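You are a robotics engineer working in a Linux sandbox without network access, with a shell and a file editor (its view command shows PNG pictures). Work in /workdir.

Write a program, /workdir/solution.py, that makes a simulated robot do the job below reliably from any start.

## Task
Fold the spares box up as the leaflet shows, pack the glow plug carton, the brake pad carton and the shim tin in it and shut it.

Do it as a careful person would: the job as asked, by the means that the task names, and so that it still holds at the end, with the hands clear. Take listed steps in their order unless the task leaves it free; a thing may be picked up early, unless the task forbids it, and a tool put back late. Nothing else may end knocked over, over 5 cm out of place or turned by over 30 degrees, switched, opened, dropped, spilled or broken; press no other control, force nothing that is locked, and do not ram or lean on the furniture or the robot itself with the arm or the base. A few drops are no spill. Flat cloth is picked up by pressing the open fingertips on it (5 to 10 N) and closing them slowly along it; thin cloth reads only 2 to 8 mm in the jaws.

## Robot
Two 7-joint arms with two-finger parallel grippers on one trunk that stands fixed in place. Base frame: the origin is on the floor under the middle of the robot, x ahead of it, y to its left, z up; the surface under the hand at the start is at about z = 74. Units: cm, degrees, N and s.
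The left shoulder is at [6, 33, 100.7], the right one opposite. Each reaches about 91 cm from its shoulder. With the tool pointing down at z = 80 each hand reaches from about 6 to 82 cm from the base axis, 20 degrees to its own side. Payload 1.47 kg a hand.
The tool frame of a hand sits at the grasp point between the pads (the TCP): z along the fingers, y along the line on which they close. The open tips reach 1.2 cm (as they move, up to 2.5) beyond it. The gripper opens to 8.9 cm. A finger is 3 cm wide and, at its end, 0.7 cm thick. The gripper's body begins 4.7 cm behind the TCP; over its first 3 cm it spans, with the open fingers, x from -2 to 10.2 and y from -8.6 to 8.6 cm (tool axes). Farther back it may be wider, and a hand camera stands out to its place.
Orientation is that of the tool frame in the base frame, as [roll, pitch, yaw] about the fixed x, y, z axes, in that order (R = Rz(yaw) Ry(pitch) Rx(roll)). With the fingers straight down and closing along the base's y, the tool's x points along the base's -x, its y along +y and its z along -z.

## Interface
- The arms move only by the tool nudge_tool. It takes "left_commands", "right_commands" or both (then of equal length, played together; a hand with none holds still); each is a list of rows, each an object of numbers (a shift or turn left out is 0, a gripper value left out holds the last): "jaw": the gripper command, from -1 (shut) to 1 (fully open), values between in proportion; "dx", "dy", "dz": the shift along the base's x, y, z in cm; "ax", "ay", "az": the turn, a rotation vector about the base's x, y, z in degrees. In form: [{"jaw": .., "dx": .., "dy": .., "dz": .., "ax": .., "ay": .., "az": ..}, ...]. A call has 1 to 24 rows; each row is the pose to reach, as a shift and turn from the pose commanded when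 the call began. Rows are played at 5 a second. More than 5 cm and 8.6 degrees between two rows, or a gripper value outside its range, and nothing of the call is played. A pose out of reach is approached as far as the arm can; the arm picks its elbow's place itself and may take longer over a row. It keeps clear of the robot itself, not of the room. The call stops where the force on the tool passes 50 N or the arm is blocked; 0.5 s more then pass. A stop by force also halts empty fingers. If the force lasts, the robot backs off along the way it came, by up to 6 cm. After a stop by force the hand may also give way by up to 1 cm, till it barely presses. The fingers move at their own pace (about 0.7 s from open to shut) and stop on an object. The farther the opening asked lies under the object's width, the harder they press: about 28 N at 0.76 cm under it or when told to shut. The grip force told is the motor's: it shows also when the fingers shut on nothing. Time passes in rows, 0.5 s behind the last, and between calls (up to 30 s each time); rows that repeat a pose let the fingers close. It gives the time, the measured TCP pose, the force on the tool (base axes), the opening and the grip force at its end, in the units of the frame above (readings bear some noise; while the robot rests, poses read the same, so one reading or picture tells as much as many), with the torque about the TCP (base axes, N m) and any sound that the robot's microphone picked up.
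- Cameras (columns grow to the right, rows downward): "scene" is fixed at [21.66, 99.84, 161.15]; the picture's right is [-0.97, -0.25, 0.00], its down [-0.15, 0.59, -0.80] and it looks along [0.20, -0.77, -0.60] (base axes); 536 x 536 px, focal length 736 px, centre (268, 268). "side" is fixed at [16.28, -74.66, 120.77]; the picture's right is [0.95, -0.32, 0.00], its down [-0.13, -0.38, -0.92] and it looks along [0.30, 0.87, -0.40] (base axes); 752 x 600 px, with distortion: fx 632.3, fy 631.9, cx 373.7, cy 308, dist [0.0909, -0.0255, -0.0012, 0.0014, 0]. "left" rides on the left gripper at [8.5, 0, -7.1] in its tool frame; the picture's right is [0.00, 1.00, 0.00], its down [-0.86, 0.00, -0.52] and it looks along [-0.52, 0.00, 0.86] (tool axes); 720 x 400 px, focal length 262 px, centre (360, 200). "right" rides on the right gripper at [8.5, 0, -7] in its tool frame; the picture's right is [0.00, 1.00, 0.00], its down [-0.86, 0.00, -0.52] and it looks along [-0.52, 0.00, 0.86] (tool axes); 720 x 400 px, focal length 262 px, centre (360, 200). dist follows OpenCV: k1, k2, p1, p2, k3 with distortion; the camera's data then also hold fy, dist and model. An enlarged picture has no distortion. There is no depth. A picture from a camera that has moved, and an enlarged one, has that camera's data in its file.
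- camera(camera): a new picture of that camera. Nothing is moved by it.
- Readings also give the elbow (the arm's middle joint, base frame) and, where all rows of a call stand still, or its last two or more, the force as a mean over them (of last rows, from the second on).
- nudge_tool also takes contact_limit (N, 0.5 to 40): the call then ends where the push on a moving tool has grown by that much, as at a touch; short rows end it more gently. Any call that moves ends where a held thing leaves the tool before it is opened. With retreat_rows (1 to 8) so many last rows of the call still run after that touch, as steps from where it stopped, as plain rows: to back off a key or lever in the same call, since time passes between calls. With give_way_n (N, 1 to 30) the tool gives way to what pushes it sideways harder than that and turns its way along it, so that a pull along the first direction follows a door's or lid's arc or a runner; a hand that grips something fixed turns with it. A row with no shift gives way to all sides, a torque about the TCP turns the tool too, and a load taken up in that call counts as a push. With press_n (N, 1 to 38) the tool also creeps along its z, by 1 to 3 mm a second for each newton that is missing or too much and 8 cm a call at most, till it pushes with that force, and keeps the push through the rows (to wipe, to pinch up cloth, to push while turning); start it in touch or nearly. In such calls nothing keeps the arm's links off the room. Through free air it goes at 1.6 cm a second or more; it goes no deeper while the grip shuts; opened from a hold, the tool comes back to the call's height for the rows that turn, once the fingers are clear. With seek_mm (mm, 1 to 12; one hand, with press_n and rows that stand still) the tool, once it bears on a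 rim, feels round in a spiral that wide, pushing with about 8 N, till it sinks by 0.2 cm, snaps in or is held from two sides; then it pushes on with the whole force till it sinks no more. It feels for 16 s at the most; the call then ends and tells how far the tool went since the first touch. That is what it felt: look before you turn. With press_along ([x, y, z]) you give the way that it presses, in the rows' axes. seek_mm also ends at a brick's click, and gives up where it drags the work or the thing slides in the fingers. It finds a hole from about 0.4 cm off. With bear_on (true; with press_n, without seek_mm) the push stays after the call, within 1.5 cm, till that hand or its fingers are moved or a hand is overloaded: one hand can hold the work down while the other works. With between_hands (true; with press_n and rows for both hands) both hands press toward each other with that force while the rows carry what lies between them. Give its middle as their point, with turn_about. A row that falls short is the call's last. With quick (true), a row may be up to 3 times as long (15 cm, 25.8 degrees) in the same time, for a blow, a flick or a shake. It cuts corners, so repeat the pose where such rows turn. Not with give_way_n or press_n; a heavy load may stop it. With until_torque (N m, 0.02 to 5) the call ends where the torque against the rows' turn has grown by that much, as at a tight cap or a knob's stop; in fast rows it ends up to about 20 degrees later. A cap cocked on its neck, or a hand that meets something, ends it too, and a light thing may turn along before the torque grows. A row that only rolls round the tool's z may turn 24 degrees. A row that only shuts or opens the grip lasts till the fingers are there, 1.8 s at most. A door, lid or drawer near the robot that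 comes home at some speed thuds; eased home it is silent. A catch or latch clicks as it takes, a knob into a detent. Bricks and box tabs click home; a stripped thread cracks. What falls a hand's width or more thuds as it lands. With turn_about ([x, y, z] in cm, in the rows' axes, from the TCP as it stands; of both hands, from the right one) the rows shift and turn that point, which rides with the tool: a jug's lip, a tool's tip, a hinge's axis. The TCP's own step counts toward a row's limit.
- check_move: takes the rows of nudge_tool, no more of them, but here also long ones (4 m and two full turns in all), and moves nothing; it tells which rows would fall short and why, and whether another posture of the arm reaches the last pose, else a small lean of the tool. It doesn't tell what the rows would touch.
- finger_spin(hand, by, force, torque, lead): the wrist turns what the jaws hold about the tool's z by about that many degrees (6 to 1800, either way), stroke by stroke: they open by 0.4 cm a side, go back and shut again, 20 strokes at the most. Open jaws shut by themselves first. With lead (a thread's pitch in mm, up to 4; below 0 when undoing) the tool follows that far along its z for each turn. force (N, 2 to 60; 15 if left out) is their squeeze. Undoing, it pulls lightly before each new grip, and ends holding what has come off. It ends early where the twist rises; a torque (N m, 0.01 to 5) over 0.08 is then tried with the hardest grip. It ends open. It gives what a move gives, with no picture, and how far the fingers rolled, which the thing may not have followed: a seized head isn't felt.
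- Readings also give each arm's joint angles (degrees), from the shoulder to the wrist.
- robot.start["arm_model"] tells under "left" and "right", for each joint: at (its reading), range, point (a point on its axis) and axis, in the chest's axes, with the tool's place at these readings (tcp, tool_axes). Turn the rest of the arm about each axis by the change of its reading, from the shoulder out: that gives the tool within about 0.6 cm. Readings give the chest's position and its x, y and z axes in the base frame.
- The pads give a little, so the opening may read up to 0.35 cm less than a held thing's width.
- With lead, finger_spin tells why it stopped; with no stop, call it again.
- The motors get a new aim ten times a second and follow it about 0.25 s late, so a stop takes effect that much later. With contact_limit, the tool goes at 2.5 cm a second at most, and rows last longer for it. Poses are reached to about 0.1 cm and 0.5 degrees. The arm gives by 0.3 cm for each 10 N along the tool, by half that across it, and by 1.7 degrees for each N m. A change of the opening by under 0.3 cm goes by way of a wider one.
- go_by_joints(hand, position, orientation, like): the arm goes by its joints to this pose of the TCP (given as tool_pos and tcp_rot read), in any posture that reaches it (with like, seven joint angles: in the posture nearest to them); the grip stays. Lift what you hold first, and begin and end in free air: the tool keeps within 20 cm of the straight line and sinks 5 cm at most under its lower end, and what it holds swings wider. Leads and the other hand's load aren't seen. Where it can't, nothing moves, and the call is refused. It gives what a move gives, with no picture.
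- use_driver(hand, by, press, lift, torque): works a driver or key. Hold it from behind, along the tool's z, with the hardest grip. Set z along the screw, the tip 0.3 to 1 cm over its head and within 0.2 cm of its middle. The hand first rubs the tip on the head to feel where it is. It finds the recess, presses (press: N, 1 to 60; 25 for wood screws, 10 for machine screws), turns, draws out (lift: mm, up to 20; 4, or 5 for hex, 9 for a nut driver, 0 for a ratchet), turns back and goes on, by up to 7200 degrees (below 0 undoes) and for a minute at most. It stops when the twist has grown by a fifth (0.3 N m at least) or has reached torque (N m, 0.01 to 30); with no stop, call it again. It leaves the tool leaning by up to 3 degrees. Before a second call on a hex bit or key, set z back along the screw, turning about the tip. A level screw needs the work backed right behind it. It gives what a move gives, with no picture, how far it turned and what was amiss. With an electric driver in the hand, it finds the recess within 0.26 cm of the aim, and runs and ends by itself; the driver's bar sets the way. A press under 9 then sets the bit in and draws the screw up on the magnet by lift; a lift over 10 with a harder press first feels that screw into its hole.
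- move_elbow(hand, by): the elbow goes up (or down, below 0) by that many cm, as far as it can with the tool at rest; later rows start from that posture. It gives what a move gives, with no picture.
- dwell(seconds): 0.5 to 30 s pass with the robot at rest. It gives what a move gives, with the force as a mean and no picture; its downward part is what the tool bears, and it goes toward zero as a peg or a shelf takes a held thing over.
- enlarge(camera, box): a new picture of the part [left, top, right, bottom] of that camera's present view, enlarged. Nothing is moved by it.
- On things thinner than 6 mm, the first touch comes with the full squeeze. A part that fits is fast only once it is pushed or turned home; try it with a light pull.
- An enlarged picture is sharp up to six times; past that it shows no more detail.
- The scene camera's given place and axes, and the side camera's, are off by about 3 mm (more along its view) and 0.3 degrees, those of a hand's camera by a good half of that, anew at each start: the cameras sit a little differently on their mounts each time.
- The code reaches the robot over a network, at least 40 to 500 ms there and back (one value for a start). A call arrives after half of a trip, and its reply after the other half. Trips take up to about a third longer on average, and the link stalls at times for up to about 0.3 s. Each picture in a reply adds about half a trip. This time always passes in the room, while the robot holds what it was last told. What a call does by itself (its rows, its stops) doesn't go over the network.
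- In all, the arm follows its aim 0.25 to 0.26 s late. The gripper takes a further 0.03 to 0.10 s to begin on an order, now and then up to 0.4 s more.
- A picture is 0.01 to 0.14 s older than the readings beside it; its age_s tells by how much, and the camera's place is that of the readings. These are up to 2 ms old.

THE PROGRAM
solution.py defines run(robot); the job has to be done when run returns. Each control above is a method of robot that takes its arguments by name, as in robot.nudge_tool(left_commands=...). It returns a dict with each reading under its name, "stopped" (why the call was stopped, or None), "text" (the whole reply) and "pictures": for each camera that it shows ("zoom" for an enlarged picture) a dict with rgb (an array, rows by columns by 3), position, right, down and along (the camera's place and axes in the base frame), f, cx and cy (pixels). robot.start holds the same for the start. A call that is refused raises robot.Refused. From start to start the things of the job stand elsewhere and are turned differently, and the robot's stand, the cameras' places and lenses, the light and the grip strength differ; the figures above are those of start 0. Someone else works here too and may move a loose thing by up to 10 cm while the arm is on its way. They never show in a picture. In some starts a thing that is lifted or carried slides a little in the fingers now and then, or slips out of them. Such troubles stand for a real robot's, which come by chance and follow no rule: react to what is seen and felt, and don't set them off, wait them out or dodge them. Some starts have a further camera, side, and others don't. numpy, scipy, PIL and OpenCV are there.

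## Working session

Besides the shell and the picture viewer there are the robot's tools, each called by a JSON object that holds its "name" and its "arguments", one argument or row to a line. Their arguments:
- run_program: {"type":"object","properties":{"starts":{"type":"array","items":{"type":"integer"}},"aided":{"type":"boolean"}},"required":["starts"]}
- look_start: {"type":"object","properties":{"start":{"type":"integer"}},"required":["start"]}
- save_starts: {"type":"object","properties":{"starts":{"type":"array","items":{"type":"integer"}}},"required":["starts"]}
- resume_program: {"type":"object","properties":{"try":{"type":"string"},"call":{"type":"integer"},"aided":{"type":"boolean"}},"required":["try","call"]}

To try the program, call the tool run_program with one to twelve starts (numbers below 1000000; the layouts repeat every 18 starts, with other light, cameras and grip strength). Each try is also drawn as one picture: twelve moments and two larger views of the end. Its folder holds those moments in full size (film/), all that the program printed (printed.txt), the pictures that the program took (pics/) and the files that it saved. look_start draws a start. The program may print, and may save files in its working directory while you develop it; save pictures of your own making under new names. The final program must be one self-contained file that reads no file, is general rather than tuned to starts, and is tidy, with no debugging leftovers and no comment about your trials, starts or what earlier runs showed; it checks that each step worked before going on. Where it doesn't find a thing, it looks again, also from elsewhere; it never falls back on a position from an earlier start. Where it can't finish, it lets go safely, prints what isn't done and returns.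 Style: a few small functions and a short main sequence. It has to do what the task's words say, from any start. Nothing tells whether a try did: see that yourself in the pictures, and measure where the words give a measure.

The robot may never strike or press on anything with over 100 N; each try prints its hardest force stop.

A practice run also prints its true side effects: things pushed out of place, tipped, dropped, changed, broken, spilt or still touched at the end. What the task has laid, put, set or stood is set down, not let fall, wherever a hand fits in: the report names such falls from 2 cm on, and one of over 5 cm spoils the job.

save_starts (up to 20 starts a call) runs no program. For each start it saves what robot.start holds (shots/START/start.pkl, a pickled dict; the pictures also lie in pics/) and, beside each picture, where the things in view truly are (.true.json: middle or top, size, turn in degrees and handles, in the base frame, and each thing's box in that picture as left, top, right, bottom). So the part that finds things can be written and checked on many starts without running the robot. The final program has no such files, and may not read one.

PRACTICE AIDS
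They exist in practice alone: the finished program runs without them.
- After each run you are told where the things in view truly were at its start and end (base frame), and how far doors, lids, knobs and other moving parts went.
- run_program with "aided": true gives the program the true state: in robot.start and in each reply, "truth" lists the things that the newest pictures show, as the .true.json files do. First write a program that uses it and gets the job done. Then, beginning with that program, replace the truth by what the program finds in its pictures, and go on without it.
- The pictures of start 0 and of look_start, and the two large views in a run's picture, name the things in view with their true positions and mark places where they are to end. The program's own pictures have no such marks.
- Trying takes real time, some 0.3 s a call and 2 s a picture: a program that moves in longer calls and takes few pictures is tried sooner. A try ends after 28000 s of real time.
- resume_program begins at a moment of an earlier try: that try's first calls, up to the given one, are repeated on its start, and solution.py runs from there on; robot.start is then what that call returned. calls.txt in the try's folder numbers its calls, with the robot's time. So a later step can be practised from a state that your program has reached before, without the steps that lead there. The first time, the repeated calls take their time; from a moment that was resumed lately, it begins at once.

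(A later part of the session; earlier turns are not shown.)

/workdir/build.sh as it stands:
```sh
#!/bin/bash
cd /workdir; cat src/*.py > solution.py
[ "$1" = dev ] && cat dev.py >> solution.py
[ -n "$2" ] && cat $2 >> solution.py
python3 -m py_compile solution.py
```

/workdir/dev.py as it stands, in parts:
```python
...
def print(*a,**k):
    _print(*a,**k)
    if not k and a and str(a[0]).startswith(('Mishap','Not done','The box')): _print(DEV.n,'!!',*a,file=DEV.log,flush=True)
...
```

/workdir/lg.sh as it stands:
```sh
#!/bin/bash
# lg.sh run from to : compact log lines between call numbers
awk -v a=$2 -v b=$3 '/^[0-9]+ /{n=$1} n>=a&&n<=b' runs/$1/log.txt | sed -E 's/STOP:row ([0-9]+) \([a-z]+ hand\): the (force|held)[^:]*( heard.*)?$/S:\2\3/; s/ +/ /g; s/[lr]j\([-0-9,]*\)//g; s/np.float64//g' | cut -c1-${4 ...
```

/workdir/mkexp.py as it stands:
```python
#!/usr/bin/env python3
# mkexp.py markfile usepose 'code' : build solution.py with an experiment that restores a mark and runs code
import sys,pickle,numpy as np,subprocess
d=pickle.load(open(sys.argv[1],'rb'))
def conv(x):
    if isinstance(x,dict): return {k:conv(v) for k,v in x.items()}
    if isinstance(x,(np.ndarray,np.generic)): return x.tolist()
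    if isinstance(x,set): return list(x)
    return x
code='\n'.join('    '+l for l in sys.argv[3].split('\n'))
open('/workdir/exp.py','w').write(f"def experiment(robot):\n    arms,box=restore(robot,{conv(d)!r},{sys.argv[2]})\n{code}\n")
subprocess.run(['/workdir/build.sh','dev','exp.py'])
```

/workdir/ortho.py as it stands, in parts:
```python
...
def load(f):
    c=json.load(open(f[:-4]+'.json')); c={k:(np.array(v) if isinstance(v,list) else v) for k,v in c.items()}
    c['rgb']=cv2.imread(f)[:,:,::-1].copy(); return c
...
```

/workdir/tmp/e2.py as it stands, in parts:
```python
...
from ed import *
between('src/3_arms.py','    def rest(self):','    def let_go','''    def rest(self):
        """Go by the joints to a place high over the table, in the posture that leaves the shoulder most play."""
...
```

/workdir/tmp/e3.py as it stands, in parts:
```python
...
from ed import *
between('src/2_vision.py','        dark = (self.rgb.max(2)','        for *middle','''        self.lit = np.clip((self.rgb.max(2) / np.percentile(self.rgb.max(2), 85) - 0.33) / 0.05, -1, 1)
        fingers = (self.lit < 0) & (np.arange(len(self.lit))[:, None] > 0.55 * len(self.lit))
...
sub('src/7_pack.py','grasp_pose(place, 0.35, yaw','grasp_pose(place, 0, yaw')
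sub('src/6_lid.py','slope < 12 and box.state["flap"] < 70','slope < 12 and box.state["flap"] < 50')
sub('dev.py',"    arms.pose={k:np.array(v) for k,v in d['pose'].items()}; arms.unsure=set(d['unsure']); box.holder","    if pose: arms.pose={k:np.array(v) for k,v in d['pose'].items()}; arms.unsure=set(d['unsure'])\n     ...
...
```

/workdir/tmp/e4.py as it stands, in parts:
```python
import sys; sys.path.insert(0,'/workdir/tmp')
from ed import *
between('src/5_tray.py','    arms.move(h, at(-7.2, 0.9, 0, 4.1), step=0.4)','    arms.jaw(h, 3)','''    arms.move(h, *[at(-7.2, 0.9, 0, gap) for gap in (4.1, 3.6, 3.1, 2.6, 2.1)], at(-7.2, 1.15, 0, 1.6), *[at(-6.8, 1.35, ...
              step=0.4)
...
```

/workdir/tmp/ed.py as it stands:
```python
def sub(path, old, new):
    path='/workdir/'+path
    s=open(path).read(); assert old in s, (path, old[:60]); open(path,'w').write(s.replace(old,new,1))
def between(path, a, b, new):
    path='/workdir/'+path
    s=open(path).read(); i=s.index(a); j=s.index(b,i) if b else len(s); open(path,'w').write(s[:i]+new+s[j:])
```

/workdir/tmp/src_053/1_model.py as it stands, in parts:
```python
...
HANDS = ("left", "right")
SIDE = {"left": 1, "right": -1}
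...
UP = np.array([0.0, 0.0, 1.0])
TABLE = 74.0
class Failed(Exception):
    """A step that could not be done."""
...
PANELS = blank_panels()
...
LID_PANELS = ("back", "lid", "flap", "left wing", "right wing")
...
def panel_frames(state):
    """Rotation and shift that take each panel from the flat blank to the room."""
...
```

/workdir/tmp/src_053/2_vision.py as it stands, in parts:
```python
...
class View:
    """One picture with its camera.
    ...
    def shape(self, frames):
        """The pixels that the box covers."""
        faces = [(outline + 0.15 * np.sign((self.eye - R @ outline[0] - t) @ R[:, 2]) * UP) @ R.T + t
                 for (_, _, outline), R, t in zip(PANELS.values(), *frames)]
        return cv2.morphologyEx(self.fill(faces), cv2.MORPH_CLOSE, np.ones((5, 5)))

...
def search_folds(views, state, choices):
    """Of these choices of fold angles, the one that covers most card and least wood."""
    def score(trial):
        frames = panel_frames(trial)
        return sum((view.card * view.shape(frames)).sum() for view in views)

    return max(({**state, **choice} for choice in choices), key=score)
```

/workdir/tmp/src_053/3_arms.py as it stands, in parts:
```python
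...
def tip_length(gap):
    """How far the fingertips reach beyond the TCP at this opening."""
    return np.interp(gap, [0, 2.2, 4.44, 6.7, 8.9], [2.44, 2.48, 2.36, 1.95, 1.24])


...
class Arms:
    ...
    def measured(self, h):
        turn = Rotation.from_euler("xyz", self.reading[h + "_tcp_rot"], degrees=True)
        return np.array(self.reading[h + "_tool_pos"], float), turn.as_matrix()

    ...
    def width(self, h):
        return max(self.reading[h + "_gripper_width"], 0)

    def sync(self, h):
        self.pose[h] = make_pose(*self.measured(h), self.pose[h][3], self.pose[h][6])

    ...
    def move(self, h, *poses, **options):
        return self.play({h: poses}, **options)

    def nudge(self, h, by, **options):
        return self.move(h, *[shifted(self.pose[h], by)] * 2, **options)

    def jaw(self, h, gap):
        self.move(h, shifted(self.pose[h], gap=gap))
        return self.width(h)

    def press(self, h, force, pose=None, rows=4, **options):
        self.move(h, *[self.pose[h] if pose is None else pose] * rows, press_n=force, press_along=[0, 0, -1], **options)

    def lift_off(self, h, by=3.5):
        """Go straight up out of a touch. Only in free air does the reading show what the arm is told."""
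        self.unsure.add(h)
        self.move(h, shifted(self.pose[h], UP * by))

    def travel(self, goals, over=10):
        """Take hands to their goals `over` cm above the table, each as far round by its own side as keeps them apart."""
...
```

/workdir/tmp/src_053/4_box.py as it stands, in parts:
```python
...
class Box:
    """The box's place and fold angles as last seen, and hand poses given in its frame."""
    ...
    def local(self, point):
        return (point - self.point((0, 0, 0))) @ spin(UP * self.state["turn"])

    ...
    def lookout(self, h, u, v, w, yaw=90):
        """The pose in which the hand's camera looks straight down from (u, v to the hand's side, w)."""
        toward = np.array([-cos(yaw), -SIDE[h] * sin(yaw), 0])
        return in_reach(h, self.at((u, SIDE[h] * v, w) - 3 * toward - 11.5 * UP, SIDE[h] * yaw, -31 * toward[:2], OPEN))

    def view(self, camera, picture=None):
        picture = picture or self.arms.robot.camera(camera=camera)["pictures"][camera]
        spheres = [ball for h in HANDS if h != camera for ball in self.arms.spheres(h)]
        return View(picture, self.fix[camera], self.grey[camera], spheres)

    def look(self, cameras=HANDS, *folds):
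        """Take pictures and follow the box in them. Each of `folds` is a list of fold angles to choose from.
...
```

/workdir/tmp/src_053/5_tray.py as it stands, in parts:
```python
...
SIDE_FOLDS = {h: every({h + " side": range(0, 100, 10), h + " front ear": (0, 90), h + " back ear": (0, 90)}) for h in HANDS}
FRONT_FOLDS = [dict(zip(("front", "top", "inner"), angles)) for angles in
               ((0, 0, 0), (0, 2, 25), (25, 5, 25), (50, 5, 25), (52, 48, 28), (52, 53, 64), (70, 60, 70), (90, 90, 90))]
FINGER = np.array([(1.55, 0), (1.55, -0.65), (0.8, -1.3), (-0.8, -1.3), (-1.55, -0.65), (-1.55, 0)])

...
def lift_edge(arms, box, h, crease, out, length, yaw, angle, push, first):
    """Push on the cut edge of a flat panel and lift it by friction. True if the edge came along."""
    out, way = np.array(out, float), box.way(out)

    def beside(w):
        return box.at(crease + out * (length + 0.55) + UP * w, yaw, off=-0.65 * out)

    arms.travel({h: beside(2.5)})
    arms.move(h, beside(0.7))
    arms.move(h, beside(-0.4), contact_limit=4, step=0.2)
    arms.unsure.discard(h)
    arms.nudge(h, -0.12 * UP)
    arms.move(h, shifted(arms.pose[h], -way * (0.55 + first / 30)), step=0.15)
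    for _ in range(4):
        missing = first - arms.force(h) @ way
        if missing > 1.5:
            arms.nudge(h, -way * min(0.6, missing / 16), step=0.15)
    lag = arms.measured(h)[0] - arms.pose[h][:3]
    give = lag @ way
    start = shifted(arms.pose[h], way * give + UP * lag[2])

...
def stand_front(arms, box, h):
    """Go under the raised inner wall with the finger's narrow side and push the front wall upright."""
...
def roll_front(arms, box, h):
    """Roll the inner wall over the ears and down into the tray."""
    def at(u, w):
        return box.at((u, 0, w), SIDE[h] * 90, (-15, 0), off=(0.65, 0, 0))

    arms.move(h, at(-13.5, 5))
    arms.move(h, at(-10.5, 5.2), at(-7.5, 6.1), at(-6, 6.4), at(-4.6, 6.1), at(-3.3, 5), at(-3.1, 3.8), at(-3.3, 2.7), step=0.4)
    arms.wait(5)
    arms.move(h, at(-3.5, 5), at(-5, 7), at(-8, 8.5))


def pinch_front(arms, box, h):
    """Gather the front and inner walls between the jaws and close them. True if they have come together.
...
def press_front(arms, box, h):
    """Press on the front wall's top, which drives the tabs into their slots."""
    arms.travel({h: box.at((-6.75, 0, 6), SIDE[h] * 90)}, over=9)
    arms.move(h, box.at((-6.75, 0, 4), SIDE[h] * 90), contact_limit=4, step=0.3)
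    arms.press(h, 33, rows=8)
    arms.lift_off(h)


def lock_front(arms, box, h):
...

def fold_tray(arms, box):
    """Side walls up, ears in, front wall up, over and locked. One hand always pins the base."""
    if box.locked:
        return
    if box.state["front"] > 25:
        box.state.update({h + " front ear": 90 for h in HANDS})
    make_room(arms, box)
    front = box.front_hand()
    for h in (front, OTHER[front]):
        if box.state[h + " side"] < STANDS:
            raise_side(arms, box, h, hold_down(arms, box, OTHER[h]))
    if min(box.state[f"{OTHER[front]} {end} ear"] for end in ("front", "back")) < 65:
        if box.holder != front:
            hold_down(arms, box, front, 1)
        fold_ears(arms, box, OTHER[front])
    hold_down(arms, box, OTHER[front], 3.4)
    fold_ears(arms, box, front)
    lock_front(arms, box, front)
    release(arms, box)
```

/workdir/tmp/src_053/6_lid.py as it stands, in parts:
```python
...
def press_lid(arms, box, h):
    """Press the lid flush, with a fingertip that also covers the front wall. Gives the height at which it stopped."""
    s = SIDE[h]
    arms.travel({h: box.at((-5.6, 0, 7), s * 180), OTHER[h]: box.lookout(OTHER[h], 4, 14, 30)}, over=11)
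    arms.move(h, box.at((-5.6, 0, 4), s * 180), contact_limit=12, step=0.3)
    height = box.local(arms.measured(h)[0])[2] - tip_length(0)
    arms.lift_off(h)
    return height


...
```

```bash
cd /workdir; sed -n '/^def pinch_front/,/^def lock_front/p' tmp/src_047/5_tray.py; for d in runs/049_start{0,1,8,10,11,13}; do echo "# $d"; n=$(grep -n "pinch_front" $d/log.txt | head -1 | cut -d: -f1); sed -n "$((n-2)),$((n+6))p" $d/log.txt | sed -E 's/STOP:row ([0-9]+) \([a-z]+ hand\): the (force|held)[^:]*( heard.*)?$/S:\2\3/; s/ +/ /g; s/[lr]j\([-0-9,]*\)//g; s/_front//; s/ [LR][FS]=[0-9]+//g' | cut -c5-100; done
```

```text
def pinch_front(arms, box, h):
    """Gather the front and inner walls between the jaws and close them. True if they have come together."""
    def at(u, w, lean, gap):
        return box.at((u, 0, w), SIDE[h] * 90, (-lean, 0), gap, (-gap / 2, 0, 0))

    arms.move(h, at(-11.5, 8.5, 22, 6), at(-11.5, 2.6, 22, 6))
    arms.move(h, at(-9.5, 2.9, 22, 6), at(-8.3, 3.5, 24, 6), at(-7.1, 3.9, 26, 6), at(-7.1, 3.9, 27, 4), at(-7.1, 3.2, 18, 3.6),
              at(-7.2, 2.3, 8, 3), at(-7.2, 1.8, 0, 2.2), step=0.4)
    arms.move(h, at(-7.25, 1.9, 0, 1.4), *[at(-6.8, 2, 0, 0)] * 3, step=0.4)
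    for _ in range(6):
        if arms.width(h) > 1.5:
            arms.nudge(h, 0.15 * UP)
    together = 0.8 < arms.width(h) < 1.5
    arms.jaw(h, 3)
    arms.move(h, at(-8.3, 8, 0, 3))
    return together


def press_front(arms, box, h):
    """Press on the front wall's top, which drives the tabs into their slots."""
    arms.travel({h: box.at((-6.75, 0, 6), SIDE[h] * 90)}, over=9)
    arms.move(h, box.at((-6.75, 0, 4), SIDE[h] * 90), contact_limit=4, step=0.3)
    arms.press(h, 24, rows=8)
    arms.lift_off(h)


def lock_front(arms, box, h):
ral nulling stops box drift. front pinch stalls at WT96 IW62.
roll l(-3.5,-0.1,2.7)F(1,-0,4) 
roll l(-8.5,-0.0,8.2) FW=52 WT=43 IW=32 
pinch l(-8.7,0.1,4.0)w5.98 
pinch l(-5.6,-0.2,3.4)w3.23 FW=90 WT=65 IW=47 S:held
pinch l(-6.1,-0.2,2.3)w2.36 FW=89 WT=88 IW=58 S:held
pinch l(-6.1,-0.2,2.0)F(-1,-1,5) WT=92 
pinch l(-6.5,-0.1,2.0)F(4,-5,-1)w1.65 WT=86 IW=77 
pinch l(-6.6,-0.1,2.1)F(4,-6,-3)w1.49 WT=78 IW=89 
pinch l(-6.6,-0.1,2.2)w1.21 WT=71 IW=102 
# runs/049_start1
roll r(-3.7,0.0,2.8)F(1,1,4) 
roll r(-8.5,-0.2,8.2) FW=52 WT=45 IW=31 
pinch r(-8.8,-0.1,3.7)w5.99 
pinch r(-5.6,-0.1,3.1)F(0,0,3)w3.55 FW=90 WT=69 IW=46 
pinch r(-6.2,-0.0,2.1)F(-3,-1,6)w2.13 WT=92 IW=59 
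pinch r(-6.5,-0.0,2.1)F(3,-2,4)w1.72 FW=88 WT=89 IW=72 
pinch r(-6.5,-0.0,2.1)F(2,-1,4)w1.68 IW=74 
pinch r(-6.5,-0.0,2.1)F(2,-1,2)w1.63 WT=86 IW=77 
pinch r(-6.6,-0.0,2.1)F(2,4,0)w1.58 WT=84 IW=80 
# runs/049_start8
roll r(-3.8,0.2,2.8)F(1,-0,5) WT=84 IW=52 
roll r(-8.7,0.1,8.3) FW=52 WT=48 IW=28 
pinch r(-8.8,0.0,3.7)w6.06 
pinch r(-5.5,0.0,3.1)F(0,2,2)w3.59 FW=90 WT=73 IW=40 
pinch r(-6.2,0.1,2.1)F(-2,-2,6)w2.10 WT=96 IW=54 
pinch r(-6.5,0.2,2.1)F(4,2,1)w1.80 IW=62 
pinch r(-6.5,0.1,2.1)F(4,0,-1)w1.80 
pinch r(-6.5,0.1,2.1)F(3,1,0)w1.76 WT=95 IW=64 
pinch r(-6.5,0.1,2.1)F(3,7,-1)w1.76 IW=66 
# runs/049_start10
roll l(-3.6,-0.1,2.9)F(1,-0,5) FW=87 WT=79 IW=56 
roll l(-8.5,0.1,8.2) FW=52 WT=44 IW=31 
pinch l(-8.7,0.1,3.7)w6.05 
pinch l(-5.7,-0.1,3.4)F(-3,1,5)w3.21 FW=91 WT=69 IW=44 
pinch l(-6.1,-0.2,2.3)F(-2,0,6)w2.32 WT=92 IW=54 
pinch l(-6.5,-0.2,2.2)F(2,-4,2)w1.75 FW=88 WT=94 IW=65 
pinch l(-6.5,-0.2,2.2)F(3,-2,1)w1.70 
pinch l(-6.5,-0.1,2.2)F(2,-7,-5)w1.70 
pinch l(-6.5,-0.1,2.3)F(2,-6,-5)w1.70 IW=67 
# runs/049_start11
roll r(-3.6,-0.0,3.1)F(1,0,5) FW=87 WT=75 IW=59 
roll r(-8.5,-0.1,8.6) FW=52 WT=41 IW=33 
pinch r(-8.3,0.1,3.7)w6.02 
pinch r(-5.5,0.1,3.6)w3.24 FW=91 WT=64 IW=46 S:held
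pinch r(-6.1,0.1,2.2)w2.30 FW=88 WT=86 IW=63 S:held
pinch r(-6.1,0.1,2.0)F(-0,-2,4) FW=89 WT=89 
pinch r(-6.4,0.1,2.0)F(4,5,-2)w1.64 WT=85 IW=79 
pinch r(-6.5,0.1,2.1)F(4,1,-2)w1.53 WT=82 IW=84 
pinch r(-6.8,0.0,2.2)F(1,4,-3)w0.97 WT=70 IW=110 
# runs/049_start13
roll l(-3.7,-0.2,2.8)F(1,0,4) FW=87 WT=82 IW=53 
roll l(-8.7,-0.0,8.3) FW=52 WT=46 IW=29 
pinch l(-8.7,-0.2,3.6)w6.05 
pinch l(-5.7,-0.2,3.2)F(-3,1,4)w3.21 FW=91 WT=72 IW=43 
pinch l(-6.1,-0.3,2.0)F(-3,-1,3)w2.48 WT=94 IW=53 
pinch l(-6.4,-0.3,2.1)F(1,-3,1)w1.84 FW=88 WT=96 IW=62 
pinch l(-6.4,-0.3,2.1)F(2,-4,0)w1.84 
pinch l(-6.4,-0.2,2.1)F(2,-3,0)w1.84 
pinch l(-6.4,-0.2,2.1)F(2,-6,-2)w1.84 
```

```bash
cd /workdir; f(){ sed -E 's/STOP:row ([0-9]+) \([a-z]+ hand\): the (force|held)[^:]*( heard.*)?$/S:\2\3/; s/ +/ /g; s/[lr]j\([-0-9,]*\)//g; s/_front//; s/ [LR][S]=[0-9]+//g' | cut -c1-125; }; for s in 3 2 6; do echo "# $s"; n=$(grep -n "pinch_front" runs/053_start$s/log.txt | head -1 | cut -d: -f1); sed -n "$((n-14)),$((n-3))p" runs/053_start$s/log.txt | f; done; ./lg.sh 053_start2 130 134; ./lg.sh 053_start17 104 150 120 | grep -E "LOOK|==|lift_edge.*F\(" | head -20
```

```text
# 3
109 lift_edge l(-13.7,0.0,3.8)F(-8,5,11) WT=9 IW=63 box(45.3, -7.2, 7.0, 0) 
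110 lift_edge l(-17.9,-0.1,4.2) WT=1 IW=29 
112 LOOK11 err(0.04,0.00,-0.1) IW=31/29 agree [1.02, 0.95] 0.3s
113 stand l(-18.7,-0.0,4.2) 
114 stand l(-18.7,0.0,0.3) 
115 stand l(-12.1,-0.1,1.7)F(-5,-1,2) FW=42 WT=5 IW=32 GAP0.1 
116 stand l(-8.7,0.1,2.9)F(-7,1,0) FW=91 WT=3 IW=30 
117 stand l(-8.7,0.1,2.9)F(-7,1,-0) 
118 stand l(-14.3,-0.0,4.7) FW=51 
119 roll l(-14.0,0.0,4.7) 
120 roll l(-6.2,-0.0,6.1)F(-3,0,1) FW=91 WT=8 IW=40 
121 roll l(-3.6,-0.1,2.8)F(1,1,4) RF=89 FW=88 WT=23 IW=114 
# 2
109 lift_edge l(-13.7,0.1,3.8)F(-6,3,12) WT=10 IW=62 box(44.3, -7.9, -20.0, 0) 
110 lift_edge l(-17.8,0.3,4.3) WT=3 IW=29 
112 LOOK11 err(-0.01,0.01,0.0) IW=32/29 agree [1.0, 0.98] 0.2s
113 stand l(-18.8,0.1,4.4) 
114 stand l(-18.9,0.1,0.2) 
115 stand l(-12.0,0.0,1.7)F(-5,0,1) FW=42 WT=6 IW=31 GAP0.0 
116 stand l(-8.6,0.1,3.1)F(-7,1,2) FW=91 WT=4 
117 stand l(-8.6,0.1,3.1)F(-7,1,2) 
118 stand l(-14.4,0.3,4.5) FW=51 
119 roll l(-14.1,0.0,4.9) 
120 roll l(-6.3,-0.0,6.2) FW=91 WT=7 IW=36 
121 roll l(-3.5,0.0,3.0)F(2,0,5) LF=93 RF=92 WT=59 IW=76 
# 6
110 lift_edge r(-13.8,0.2,4.0)F(-5,-2,8) WT=22 IW=51 box(40.3, 2.1, -23.0, 0) 
111 lift_edge r(-17.9,0.1,4.6) WT=6 IW=22 
113 LOOK11 err(0.07,-0.07,-0.4) IW=30/22 agree [0.91, 0.91] 0.3s
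114 stand r(-18.8,0.0,4.4) 
115 stand r(-19.0,-0.0,0.2) 
116 stand r(-12.2,0.2,1.8)F(-5,-0,1) FW=42 WT=12 IW=24 GAP-0.0 
117 stand r(-8.8,0.1,3.2)F(-6,1,-2) FW=91 WT=8 
118 stand r(-8.8,0.0,3.2)F(-6,-0,-1) 
119 stand r(-14.7,0.2,4.7) FW=51 
120 roll r(-14.2,0.0,5.0) 
121 roll r(-6.4,0.1,6.3)F(-2,-0,1) FW=91 WT=12 IW=27 
122 roll r(-3.7,0.2,2.9)F(1,-1,5) RF=92 WT=82 IW=51 
130 press_front l(-6.9,0.0,6.0)w0.00 IW=67 
131 press_front l(-6.8,-0.1,4.7) FW=50 WT=38 IW=82 S:force
132 press_front l(-6.5,-0.1,4.4)F(-6,8,26) LS=90 RS=90 LF=102 RF=103 FW=54 IW=85 
133 press_front l(-6.9,-0.0,6.4) LS=86 RS=88 LF=90 RF=90 FW=51 WT=33 IW=66 
134 lock_front l(-8.2,9.6,15.3)w8.88 
106 lift_edge l(-17.2,0.1,-0.5)F(-4,-1,-1) 
107 lift_edge l(-17.1,0.2,-0.5)F(-9,-5,-3) 
111 LOOK11 err(0.12,-0.01,-0.4) IW=1/-0 agree [1.0, 0.96] 0.2s
116 lift_edge l(-17.2,0.2,-0.5)F(-5,-0,-0) 
117 lift_edge l(-17.1,0.2,-0.5)F(-9,-3,-3) 
121 LOOK12 err(0.11,-0.01,-0.4) IW=0/-0 agree [1.0, 0.96] 0.2s
126 lift_edge l(-17.2,0.2,-0.5)F(-7,-1,0) 
127 lift_edge l(-17.1,0.2,-0.5)F(-9,-2,1) 
131 LOOK13 err(0.13,-0.03,-0.3) IW=1/-0 agree [1.01, 0.96] 0.2s
136 lift_edge l(-17.2,0.1,-0.4)F(-5,-1,-0) 
137 lift_edge l(-17.2,0.1,-0.4)F(-8,-2,1) 
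138 lift_edge l(-17.2,0.1,-0.4)F(-9,-2,-0) 
139 lift_edge l(-14.6,0.2,3.7)F(-8,6,7) WT=19 IW=41 box(54.0, -4.4, 46.0, 0) 
142 LOOK14 err(0.12,-0.08,-0.4) IW=20/16 agree [1.0, 1.0] 0.2s
```

```bash
cd /workdir; f(){ sed -E 's/STOP:row ([0-9]+) \([a-z]+ hand\): the (force|held)[^:]*( heard.*)?$/S:\2\3/; s/ +/ /g; s/[lr]j\([-0-9,]*\)//g; s/_front//; s/ [LR][S]=[0-9]+//g' | cut -c1-150; }; for s in 2 12; do echo "# $s"; n=$(grep -n "Mishap" runs/053_start$s/log.txt | head -1 | cut -d: -f1); sed -n "$((n-7)),$((n))p" runs/053_start$s/log.txt | f; done; echo; n=$(grep -n "Mishap" runs/053_start6/log.txt | head -1 | cut -d: -f1); sed -n "$((n-9)),$((n+1))p" runs/053_start6/log.txt | f; for s in 6 17; do tail -12 runs/053_start$s/log.txt | f; done
```

```text
# 2
146 pinch l(-6.1,0.1,0.8)F(12,-4,-4)w3.63 FW=86 WT=12 IW=117 box(44.0, -7.6, -20.0, 0) 
147 pinch l(-6.2,0.1,0.8)F(12,-4,-5)w3.63 
148 pinch l(-6.2,0.2,0.9)F(11,-5,-6)w3.63 IW=119 
149 pinch l(-6.3,0.2,1.1)F(11,-4,-7)w3.63 WT=10 BW=2 
150 pinch l(-6.3,0.2,1.3)F(11,-4,-6)w3.61 FW=84 box(43.9, -7.5, -20.0, 2) 
151 pinch l(-6.4,0.2,0.7)w3.56 WT=8 IW=124 box(43.9, -7.5, -20.0, 0) 
152 pinch l(-5.9,0.2,3.1)w3.97 LF=88 RF=88 FW=74 IW=114 BW=4 box(44.6, -7.7, -19.0, 5) S:force
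152 !! Mishap: stopped in row 2 (right hand): the force on the tool passed its limit at 54 N (the readings are from after the stop); the commanded pos
# 12
147 pinch r(-6.0,0.1,1.1)F(8,4,-5)w3.70 FW=85 WT=22 IW=112 
148 pinch r(-6.0,0.1,1.1)F(8,4,-7)w3.64 
149 pinch r(-6.1,0.0,1.1)F(7,6,-9)w3.64 
150 pinch r(-6.1,-0.0,1.2)F(6,5,-10)w3.64 WT=20 
151 pinch r(-6.1,-0.0,1.4)F(7,5,-11)w3.64 BW=2 
152 pinch r(-6.1,-0.1,1.1)w3.64 IW=114 
153 pinch l(3.4,2.3,2.2)F(0,-0,3) r(-5.9,-0.2,6.1)w4.17 LF=87 RF=87 FW=58 IW=100 BW=10 LID=2 box(38.2, 2.5, -31.0, 12) S:force
153 !! Mishap: stopped in row 2 (left hand): the force on the tool passed its limit at 54 N (the readings are from after the stop); the commanded pose

231 LOOK20 err(0.23,-0.18,-0.0) BW=92/91 LID=54/56 LW=90/86 RW=90/86 FL=3/-0 agree [0.96, 0.99] 0.6s
== tuck_flap ['right'] call 231 t=483.7
232 tuck_flap l(10.8,0.6,8.8)w0.00 r(-10.7,0.2,13.2)w0.00 
233 tuck_flap l(9.2,0.7,2.1) 
234 tuck_flap r(-7.8,0.1,13.2) box(37.7, 2.8, -13.0, 0) 
235 tuck_flap l(9.7,0.9,2.1)F(9,0,-1) r(-7.4,0.2,8.1)F(-8,-0,4) LID=64 FL=55 box(38.4, 2.8, -13.0, 0) 
236 tuck_flap l(9.4,0.8,2.1)F(3,0,1) r(-6.7,0.2,7.7)F(-4,-1,2) FL=75 box(38.1, 2.8, -13.0, 0) 
237 tuck_flap r(-12.6,0.1,10.4) LID=67 FL=36 box(37.9, 2.7, -13.0, 0) 
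239 LOOK21 err(-0.57,0.12,-0.0) LID=54/67 FL=3/36 agree [0.41, 0.09] 2.0s
239 !! Mishap: the box is not where it was
240 let_go l(9.2,3.6,9.6) 
257 LOOK23 err(-0.04,-0.14,-0.3) BW=86/90 LID=93/86 LW=90/87 RW=90/87 FL=55/94 agree [1.0, 1.0] 0.5s
== press_lid ['right'] call 257 t=534.3
258 press_lid l(4.0,16.9,18.6) r(-5.7,-0.2,7.0)w0.00 
259 press_lid r(-5.5,-0.1,4.5)F(-1,-1,2) LID=91 FL=88 S:force
260 press_lid r(-5.6,-0.2,8.0) 
261 shut l(4.1,10.4,26.6) r(4.2,-10.4,26.7)w8.88 BW=89 
263 LOOK24 err(0.01,-0.10,-0.2) BW=85/89 LID=93/91 LW=90/87 RW=90/87 FL=57/88 agree [1.0, 1.0] 0.6s
264 let_go l(4.0,10.8,27.6) 
265 let_go r(4.2,-11.1,27.5) 
266 stand_back l(-10.7,36.1,26.4) r(6.2,-42.2,26.3) 
266 !! The box is packed and shut.
END real 827s RF=90 RB=90 LF=90 LB=89 WT=87 IW=92 FW=89 BW=89 LID=91 RW=87 LW=86 FL=88
281 LOOK26 err(-0.13,-0.03,-0.1) BW=86/90 LID=92/86 LW=90/87 RW=90/87 FL=57/94 agree [1.0, 1.0] 0.5s
== press_lid ['left'] call 281 t=578.4
282 press_lid l(-5.6,-0.0,7.0)w0.00 r(4.0,-16.9,18.6) 
283 press_lid l(-5.6,-0.1,4.6)F(-2,1,2) LID=90 FL=91 S:force
284 press_lid l(-5.9,0.0,8.1) 
285 shut l(4.3,10.5,26.3)w8.86 r(4.0,-10.4,26.6) 
287 LOOK27 err(-0.10,0.08,-0.3) BW=86/90 LID=91/90 LW=90/87 RW=90/87 FL=60/91 agree [1.0, 1.0] 0.5s
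288 let_go r(4.0,-10.9,27.6) 
289 let_go l(4.1,10.9,27.0) 
290 stand_back l(-10.4,50.1,26.8) r(-10.3,-29.8,26.4) 
290 !! The box is packed and shut.
END real 876s LF=90 LB=90 RF=90 RB=90 WT=86 IW=94 FW=90 BW=91 LID=90 LW=86 RW=86 FL=91
```

```bash
cd /workdir; f(){ sed -E 's/STOP:row ([0-9]+) \([a-z]+ hand\): the (force|held)[^:]*( heard.*)?$/S:\2\3/; s/ +/ /g; s/[lr]j\([-0-9,]*\)//g; s/_front//; s/ [LR][S]=[0-9]+//g' | cut -c1-110; }; ./lg.sh 053_start17 102 109 | f; ./lg.sh 053_start17 133 140 | f; for s in 2 6 10; do n=$(grep -n "== lock_front" runs/053_start$s/log.txt | head -1 | cut -d: -f1); sed -n "$((n+2)),$((n+8))p" runs/053_start$s/log.txt | f; done; grep -c "== raise_side" runs/053*/log.txt | tr '\n' ' ' | sed 's/runs.053_//g; s/.log.txt//g'; grep -h "LOOK.* [LR]S=[0-9]*/[0-9]* agree" runs/053*/log.txt | grep -v "[FB]=" | awk '{print $4}' | tr '\n' ' '
```

```text
102 lift_edge l(-17.6,-0.1,2.7)w0.00 
103 lift_edge l(-17.6,-0.0,1.0) 
104 lift_edge l(-17.5,0.1,-0.4) 
105 lift_edge l(-17.6,0.1,-0.5) 
106 lift_edge l(-17.2,0.1,-0.5)F(-4,-1,-1) 
107 lift_edge l(-17.1,0.2,-0.5)F(-9,-5,-3) 
108 lift_edge l(-13.6,0.1,3.1) 
109 lift_edge l(-18.4,0.1,4.1) 
133 lift_edge l(-17.5,0.1,0.7) 
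134 lift_edge l(-17.6,0.1,-0.4) 
135 lift_edge l(-17.6,0.1,-0.4) 
136 lift_edge l(-17.2,0.1,-0.4)F(-5,-1,-0) 
137 lift_edge l(-17.2,0.1,-0.4)F(-8,-2,1) 
138 lift_edge l(-17.2,0.1,-0.4)F(-9,-2,-0) 
139 lift_edge l(-14.6,0.2,3.7)F(-8,6,7) WT=19 IW=41 box(54.0, -4.4, 46.0, 0) 
140 lift_edge l(-18.3,0.1,3.9) WT=4 IW=16 
103 lift_edge l(-17.6,-0.1,0.7) 
104 lift_edge l(-17.7,0.0,-0.1) S:force
105 lift_edge l(-17.7,-0.0,-0.1)F(1,-0,2) 
106 lift_edge l(-17.0,0.1,-0.1)F(-3,0,5) 
107 lift_edge l(-16.8,0.1,-0.1)F(-8,3,8) 
108 lift_edge l(-16.8,0.1,-0.1)F(-10,4,9) 
109 lift_edge l(-13.7,0.1,3.8)F(-6,3,12) WT=10 IW=62 box(44.3, -7.9, -20.0, 0) 
104 lift_edge r(-17.8,0.1,0.4) 
105 lift_edge r(-17.6,0.2,-0.1) S:force
106 lift_edge r(-17.5,0.2,-0.1)F(2,-1,4) 
107 lift_edge r(-17.0,0.3,-0.1)F(-5,-0,2) 
108 lift_edge r(-16.9,0.2,-0.1)F(-8,2,0) 
109 lift_edge r(-16.8,0.2,-0.1)F(-9,-0,1) 
110 lift_edge r(-13.8,0.2,4.0)F(-5,-2,8) WT=22 IW=51 box(40.3, 2.1, -23.0, 0) 
104 lift_edge l(-17.4,-0.2,0.7) 
105 lift_edge l(-17.4,-0.1,-0.1) S:force
106 lift_edge l(-17.4,-0.1,-0.1) 
107 lift_edge l(-16.8,-0.1,-0.0)F(-3,-1,1) 
108 lift_edge l(-16.8,-0.1,-0.0)F(-7,1,0) 
109 lift_edge l(-16.8,-0.1,-0.1)F(-9,0,1) 
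110 lift_edge l(-13.8,-0.1,4.0)F(-7,4,7) WT=13 IW=58 box(56.2, -3.8, 34.0, 0) 
start10:2 start12:2 start17:2 start2:2 start3:2 start4:2 start5:2 start6:2 start7:2 LS=85/86 RS=87/87 RS=87/87 LS=86/87 LS=86/87 RS=85/86 LS=85/86 RS=87/87 LS=86/87 RS=86/87 LS=85/86 RS=85/86 LS=86/87 RS=86/87 RS=85/86 LS=86/87 LS=85/86 RS=84/86 
```

```bash
cd /workdir; python3 - <<'E'
import sys; sys.path.insert(0,'/workdir/tmp')
from ed import *
between('src/5_tray.py','def pinch_front','def press_front','''def pinch_front(arms, box, h):
    """Gather the front and inner walls between the jaws, close them, and wipe down along them till the tabs catch.

    The inner pad pushes on the inner wall's cut edge, which keeps the tabs high enough to pass over the base.
    """
    def at(u, w, lean, gap):
        return box.at((u, 0, w), SIDE[h] * 90, (-lean, 0), gap, (-gap / 2, 0, 0))

    arms.travel({h: at(-11.5, 2.6, 22, 6)}, over=10)
    arms.move(h, at(-9.5, 2.9, 22, 6), at(-8.3, 3.5, 24, 6), at(-7.1, 3.9, 26, 6), at(-7.1, 3.9, 27, 4), at(-7.15, 3.4, 14, 3.6),
              at(-7.2, 2.5, 0, 3.3), step=0.4)
    arms.move(h, *[at(-7.2, 0.7, 0, gap) for gap in (3.3, 3.3, 2.9, 2.5)], at(-7.2, 0.85, 0, 2.1), at(-7.2, 1, 0, 1.6),
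              *[at(-6.8, 1.1, 0, 0)] * 3, step=0.4)
    for _ in range(4):
        if 1.1 < arms.width(h) < 2.2:
            arms.nudge(h, 0.2 * UP)
    if 0.8 < arms.width(h) < 1.1:
        arms.jaw(h, 0.55)
        arms.press(h, 36, rows=8)
        arms.lift_off(h, 0.9)
    arms.jaw(h, arms.width(h) + 2.2)
    arms.lift_off(h, 8)


''')
between('src/5_tray.py','def lock_front','def fold_tray','''def lock_front(arms, box, h):
    """Do what the front wall still needs, till it is seen to stand and its tabs have been heard to click home."""
    for _ in range(10):
        front, inner = box.state["front"], box.state["inner"]
        if front > 82:
            press_front(arms, box, h)
        elif front < 25 and inner < 10:
            lift_edge(arms, box, h, (-11.8, 0, 0), (-1, 0, 0), 4.47, SIDE[h] * 90, 70, 19, 10)
        else:
            if front < 25:
                stand_front(arms, box, h)
            roll_front(arms, box, h)
            pinch_front(arms, box, h)
        arms.travel({h: box.lookout(h, -8, 6.5, 27)}, over=12)
        box.look(HANDS, FRONT_FOLDS)
        if min(front, box.state["front"]) > 82 and arms.clicks:
            box.state.update({name: 90 for name in PANELS if name not in LID_PANELS})
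            box.locked = True
            return
    raise Failed("the front wall is not locked")


''')
sub('src/5_tray.py',"    arms.move(h, at(-13.5, 5))\n","    arms.travel({h: at(-14, 5)}, over=0 if box.state[\"front\"] < 25 else 12)\n")
sub('src/5_tray.py','''    arms.move(h, beside(-0.4), contact_limit=4, step=0.2)
    arms.unsure.discard(h)
    arms.nudge(h, -0.12 * UP)
''','''    on_table = arms.move(h, beside(-0.4), contact_limit=4, step=0.2)
    arms.unsure.discard(h)
    arms.nudge(h, UP * (-0.12 if on_table else 0.08 - arms.tip_height(h)))
''')
sub('src/3_arms.py','''    def sync(self, h):''','''    def tip_height(self, h):
        tcp, R = self.measured(h)
        return tcp[2] + R[2, 2] * tip_length(self.width(h)) - TABLE

    def sync(self, h):''')
sub('src/6_lid.py','height = box.local(arms.measured(h)[0])[2] - tip_length(0)','height = arms.tip_height(h)')
E
grep -n "LOOK" runs/053_start{2,4,6,10}/log.txt | grep "FW=" | cut -c10-140 | head -24; ls runs/053_start2/mark*lock*
```

```text
start2/log.txt:134:136 LOOK12 err(0.02,-0.05,0.0) FW=50/51 WT=44/33 IW=55/66 agree [0.99, 1.0] 0.3s
start2/log.txt:160:162 LOOK13 err(0.05,0.03,-0.2) FW=48/52 WT=38/17 IW=45/71 LS=85/86 LF=87/88 LB=87/91 RS=88/88 RF=86/88 RB=91/91 
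start2/log.txt:199:198 LOOK16 err(0.30,-0.05,0.3) FW=42/52 WT=30/17 IW=68/71 LS=85/86 LF=76/87 LB=88/91 RS=88/88 RF=80/88 RB=91/91 
start2/log.txt:239:235 LOOK19 err(0.52,-0.18,-0.0) FW=40/53 WT=27/18 IW=71/71 LS=85/86 LF=87/87 LB=90/91 RS=88/88 RF=80/89 RB=87/91
start4/log.txt:134:136 LOOK12 err(0.07,-0.01,0.3) FW=100/52 WT=90/38 IW=90/63 agree [0.74, 0.83] 0.3s
start4/log.txt:155:158 LOOK13 err(0.12,-0.06,0.4) FW=51/52 WT=46/33 IW=61/72 agree [1.0, 1.0] 0.3s
start4/log.txt:173:177 LOOK14 err(1.12,0.14,-0.6) FW=51/52 WT=46/18 IW=61/72 agree [0.43, 0.32] 1.7s
start4/log.txt:183:187 LOOK15 err(0.75,0.22,0.2) FW=65/52 WT=38/18 IW=13/72 LS=86/86 LF=5/86 LB=89/90 RS=86/86 RF=-0/86 RB=88/89 FW
start4/log.txt:215:217 LOOK18 err(0.09,0.07,0.0) FW=46/42 WT=11/26 IW=36/72 agree [0.66, 0.82] 0.3s
start4/log.txt:233:236 LOOK19 err(0.23,0.04,-0.0) FW=53/53 WT=11/15 IW=31/72 agree [0.69, 0.59] 0.3s
start4/log.txt:253:257 LOOK20 err(0.08,-0.00,0.0) FW=40/48 WT=56/14 IW=33/67 agree [0.85, 0.51] 0.3s
start4/log.txt:272:277 LOOK21 err(-0.14,0.39,-1.4) FW=33/36 WT=42/20 IW=38/72 agree [0.8, 0.54] 0.7s
start4/log.txt:282:287 LOOK22 err(2.42,0.59,-0.1) FW=30/36 WT=14/20 IW=40/72 LS=84/86 LF=1/85 LB=89/90 RS=63/61 RF=90/92 RB=4/41 FW
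start4/log.txt:284:290 LOOK23 err(1.99,0.65,-0.6) FW=33/36 WT=18/20 IW=43/72 LS=87/86 LF=0/85 LB=2/90 RS=59/61 RF=-6/92 RB=79/41 FW
start4/log.txt:297:302 LOOK25 err(2.08,0.60,-0.7) FW=26/36 WT=20/20 IW=46/72 LS=85/86 LF=1/85 LB=88/90 RS=60/61 RF=90/92 RB=80/41 F
start6/log.txt:135:137 LOOK12 err(0.13,-0.04,-0.3) FW=89/89 WT=79/90 IW=90/89 agree [0.98, 0.99] 0.3s
start10/log.txt:135:137 LOOK12 err(0.08,-0.10,0.1) FW=52/52 WT=57/44 IW=42/58 agree [1.01, 1.07] 0.3s
start10/log.txt:161:163 LOOK13 err(0.20,0.17,-0.6) FW=37/52 WT=51/28 IW=49/66 LS=86/87 LF=1/86 LB=100/88 RS=87/87 RF=-3/86 RB=95/88
start10/log.txt:200:199 LOOK16 err(0.38,0.20,-0.5) FW=39/52 WT=42/27 IW=56/66 LS=86/86 LF=88/85 LB=100/88 RS=87/87 RF=-3/85 RB=97/8
start10/log.txt:231:228 LOOK19 err(0.61,0.33,0.2) FW=30/52 WT=63/26 IW=74/69 agree [0.92, 0.28] 0.3s
start10/log.txt:257:254 LOOK20 err(0.42,0.32,-0.8) FW=61/50 WT=54/24 IW=34/69 LS=86/86 LF=1/84 LB=101/88 RS=86/87 RF=-3/85 RB=87/87
runs/053_start2/mark101_lock_front.pkl
runs/053_start2/mark172_lock_front.pkl
runs/053_start2/mark208_lock_front.pkl
runs/053_start2/mark245_lock_front.pkl
```

```bash
cd /workdir; cat tmp/showlook.py; ./build.sh dev; python3 tmp/showlook.py runs/053_start4/look12.pkl runs/053_start4/look14.pkl runs/053_start6/look12.pkl
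```

```text
import glob,sys,pickle
exec(''.join(open(f).read() for f in sorted(glob.glob('src/*.py'))))
rows=[]
for f in sys.argv[1:]:
    d=pickle.load(open(f,'rb')); ims=[]
    for c,p,sp in d['pics'][:2]:
        v=View(p,d['fix'][c],d['grey'][c],sp); im=p['rgb'].copy()
        if 'after' in d:
            fr=panel_frames(d['after']); w,px,n=v.rim(fr); m=find_edges(v,fr,0.25)
            for k,q in zip(w,px): cv2.circle(im,tuple(np.round(q).astype(int)),2,(0,200,0) if k in m[0] else (255,0,0) if k in m[3] else (0,0,255),-1)
        cv2.putText(im,f[-22:]+c,(4,14),0,0.5,(255,255,0),1); ims.append(im)
    while len(ims)<2: ims.append(ims[0]*0)
    rows.append(np.concatenate(ims,1))
cv2.imwrite('tmp/a.png',np.concatenate(rows)[...,::-1])
```

View /workdir/tmp/a.png

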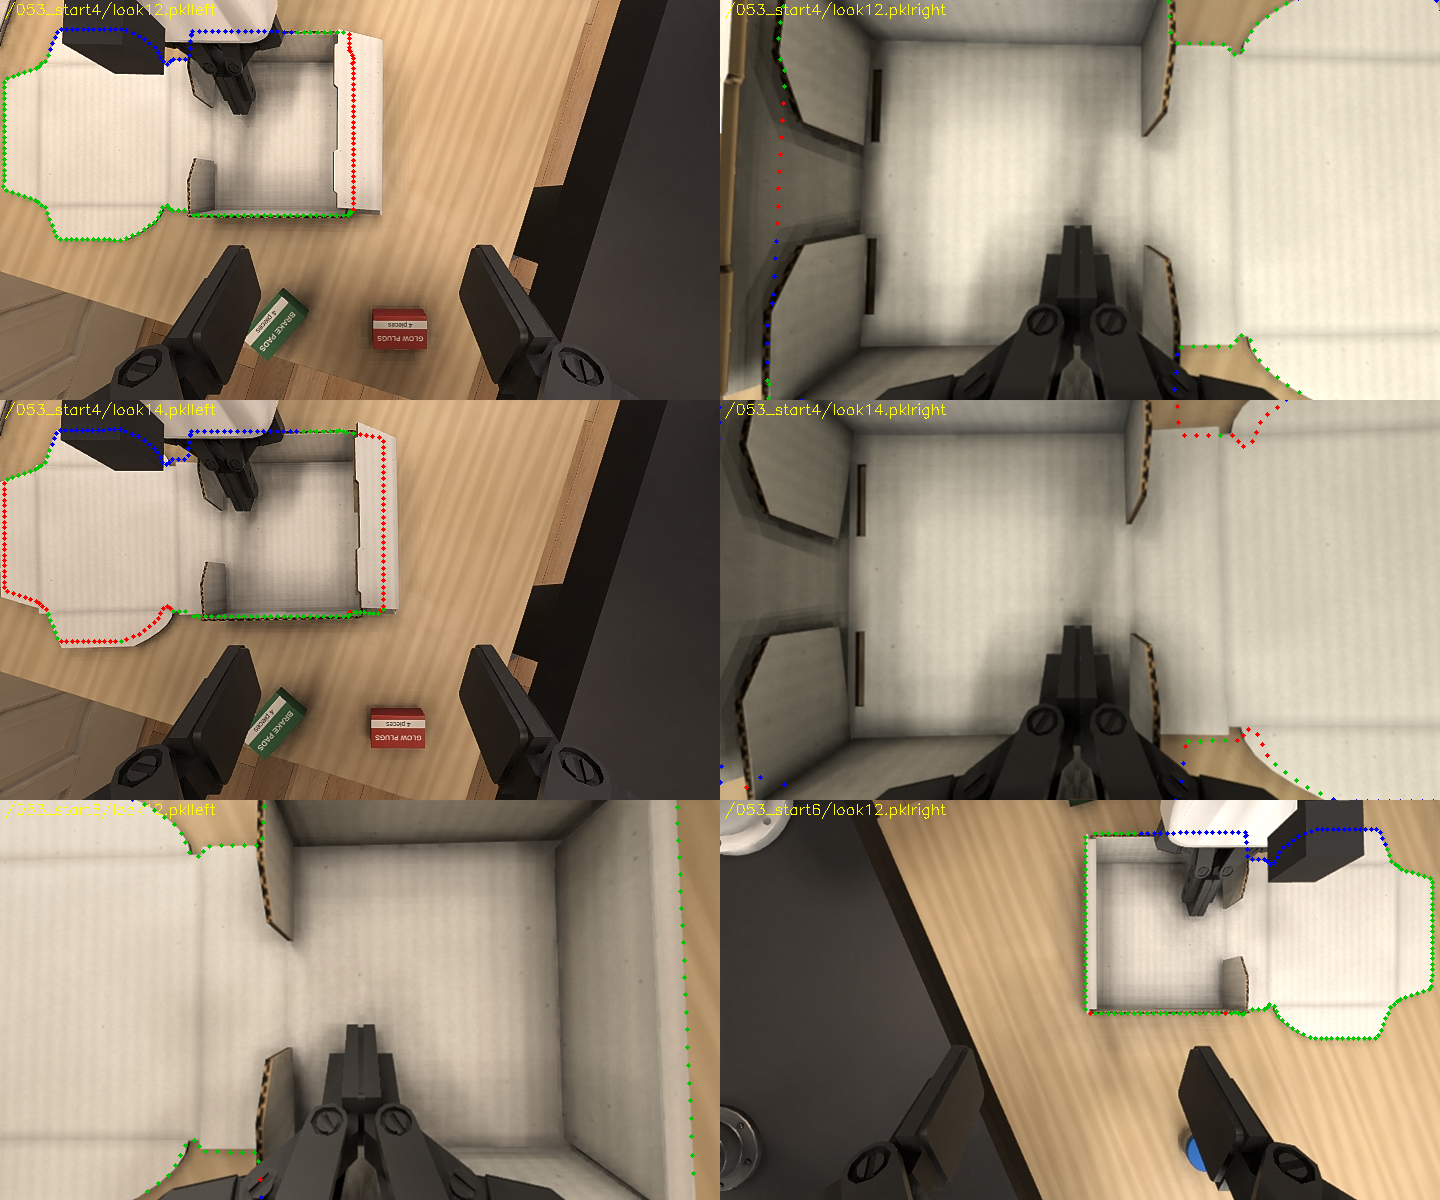

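```bash
cd /workdir; python3 - <<'E'
import sys; sys.path.insert(0,'/workdir/tmp')
from ed import *
sub('src/2_vision.py','''    """Of these choices of fold angles, the one that covers most card and least wood."""
    def score(trial):
        frames = panel_frames(trial)
        return sum((view.card * view.shape(frames)).sum() for view in views)
''','''    """Of these choices of fold angles, the one that covers most card and least wood, as seen from well above."""
    def score(trial):
        frames = panel_frames(trial)
        return sum((view.card * view.shape(frames)).sum() for view in views if view.eye[2] > TABLE + 20)
''')
between('src/5_tray.py','FRONT_FOLDS =','FINGER =','''FRONT_FOLDS = [dict(zip(("front", "top", "inner", "left front ear", "right front ear"), angles)) for angles in
               ((0, 0, 0), (0, 2, 25), (25, 5, 25, 90, 90), (50, 5, 25, 90, 90), (52, 48, 28, 90, 90), (52, 40, 64, 90, 90),
                (70, 60, 70, 90, 90), (90, 90, 90, 90, 90))]
''')
sub('src/5_tray.py','''    if box.state["front"] > 25:
        box.state.update({h + " front ear": 90 for h in HANDS})
''','')
E
cat > tmp/relook.py <<'E'
import glob,sys,pickle
exec(''.join(open(f).read() for f in sorted(glob.glob('src/*.py'))))
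NAME={'front':'front wall','top':'wall top','inner':'inner wall','back':'back wall','flap':'lid flap','left wing':'left lid wing','right wing':'right lid wing'}
def relook(f,folds=None):
    d=pickle.load(open(f,'rb')); b=Box(None); b.state=dict(d['before']); b.fix=d['fix']; b.grey=d['grey']
    pics={c:(p,sp) for c,p,sp in d['pics']}
    b.view=lambda c:View(pics[c][0],b.fix[c],b.grey[c],pics[c][1])
    folds=folds(d) if folds else d['folds']
    try: b.look(tuple(pics),*folds); ok=True
    except Failed: ok=False
    T=d['truth']; t=T['spares box']; S=b.state
    err=(S['x']-t['centre'][0],S['y']-t['centre'][1],S['turn']-t['yaw']-90)
    ang={k:(S[k],T.get('spares box '+NAME.get(k,k),{}).get('now',np.nan)) for c in folds for k in c[0]}
    return ok,err,ang,b
if __name__=='__main__':
    for f in sys.argv[1:]:
        d=pickle.load(open(f,'rb'))
        if not d['folds'] or 'front' not in d['folds'][0][0]: continue
        ok,err,ang,b=relook(f,lambda d:[FRONT_FOLDS if 'front' in c[0] else c for c in d['folds']])
        print(f[5:-4],ok,np.round(err,2),' '.join(f'{k[:1]}{k[-4:]}={a:.0f}/{t:.0f}' for k,(a,t) in ang.items() if abs(a-t)>25 or k=='front'))
E
python3 tmp/relook.py runs/053_start{2,3,5,7,10,12}/look1[2-6].pkl runs/053_start4/look1[23].pkl runs/053_start{6,17}/look1[2-6].pkl; ./mkexp.py runs/053_start2/mark101_lock_front.pkl False 'h="left"; pinch_front(arms,box,h); arms.travel({h: box.lookout(h, -8, 6.5, 27)}, over=12); box.look(HANDS, FRONT_FOLDS); lock_front(arms,box,h)'
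```

```text
053_start2/look12 True [ 0.04 -0.05 -0.01] front=50/51
053_start2/look13 True [ 0.05  0.03 -0.24] front=48/52 inner=45/71
053_start2/look16 True [ 0.3  -0.05  0.32] front=37/52 ttop=44/17
053_start3/look12 True [-0.03  0.03  0.53] front=42/49 ttop=54/10 inner=30/67
053_start3/look13 True [ 0.02 -0.05  0.12] front=42/48 ttop=40/10 inner=45/70
053_start3/look14 True [-0.   -0.08 -0.12] front=42/49 ttop=54/10 inner=33/71
053_start3/look15 True [ 0.02 -0.11  0.71] front=40/45 ttop=38/10
053_start5/look12 True [ 0.01  0.   -0.06] front=53/52
053_start5/look13 True [ 0.1   0.07 -0.19] front=49/52
053_start5/look16 True [0.1  0.06 0.24] front=48/52
053_start7/look12 True [-0.01 -0.06  0.64] front=47/52
053_start7/look15 True [ 0.11 -0.05  0.56] front=49/52
053_start10/look12 True [ 0.08 -0.1   0.11] front=52/52
053_start10/look13 True [ 0.2   0.16 -0.63] front=45/52
053_start10/look16 True [ 0.33  0.21 -0.61] front=45/52
053_start12/look12 True [ 0.1  -0.11 -0.32] front=49/50
053_start12/look13 True [ 0.48 -0.31  0.41] front=41/52
053_start12/look16 True [ 0.53 -0.32  0.02] front=40/52
053_start4/look12 True [ 0.07 -0.02  0.29] front=51/52
053_start4/look13 True [ 0.12 -0.06  0.39] front=50/52
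053_start6/look12 True [ 0.14 -0.04 -0.31] front=89/89
053_start17/look15 True [ 0.22 -0.08  0.04] front=88/89
```

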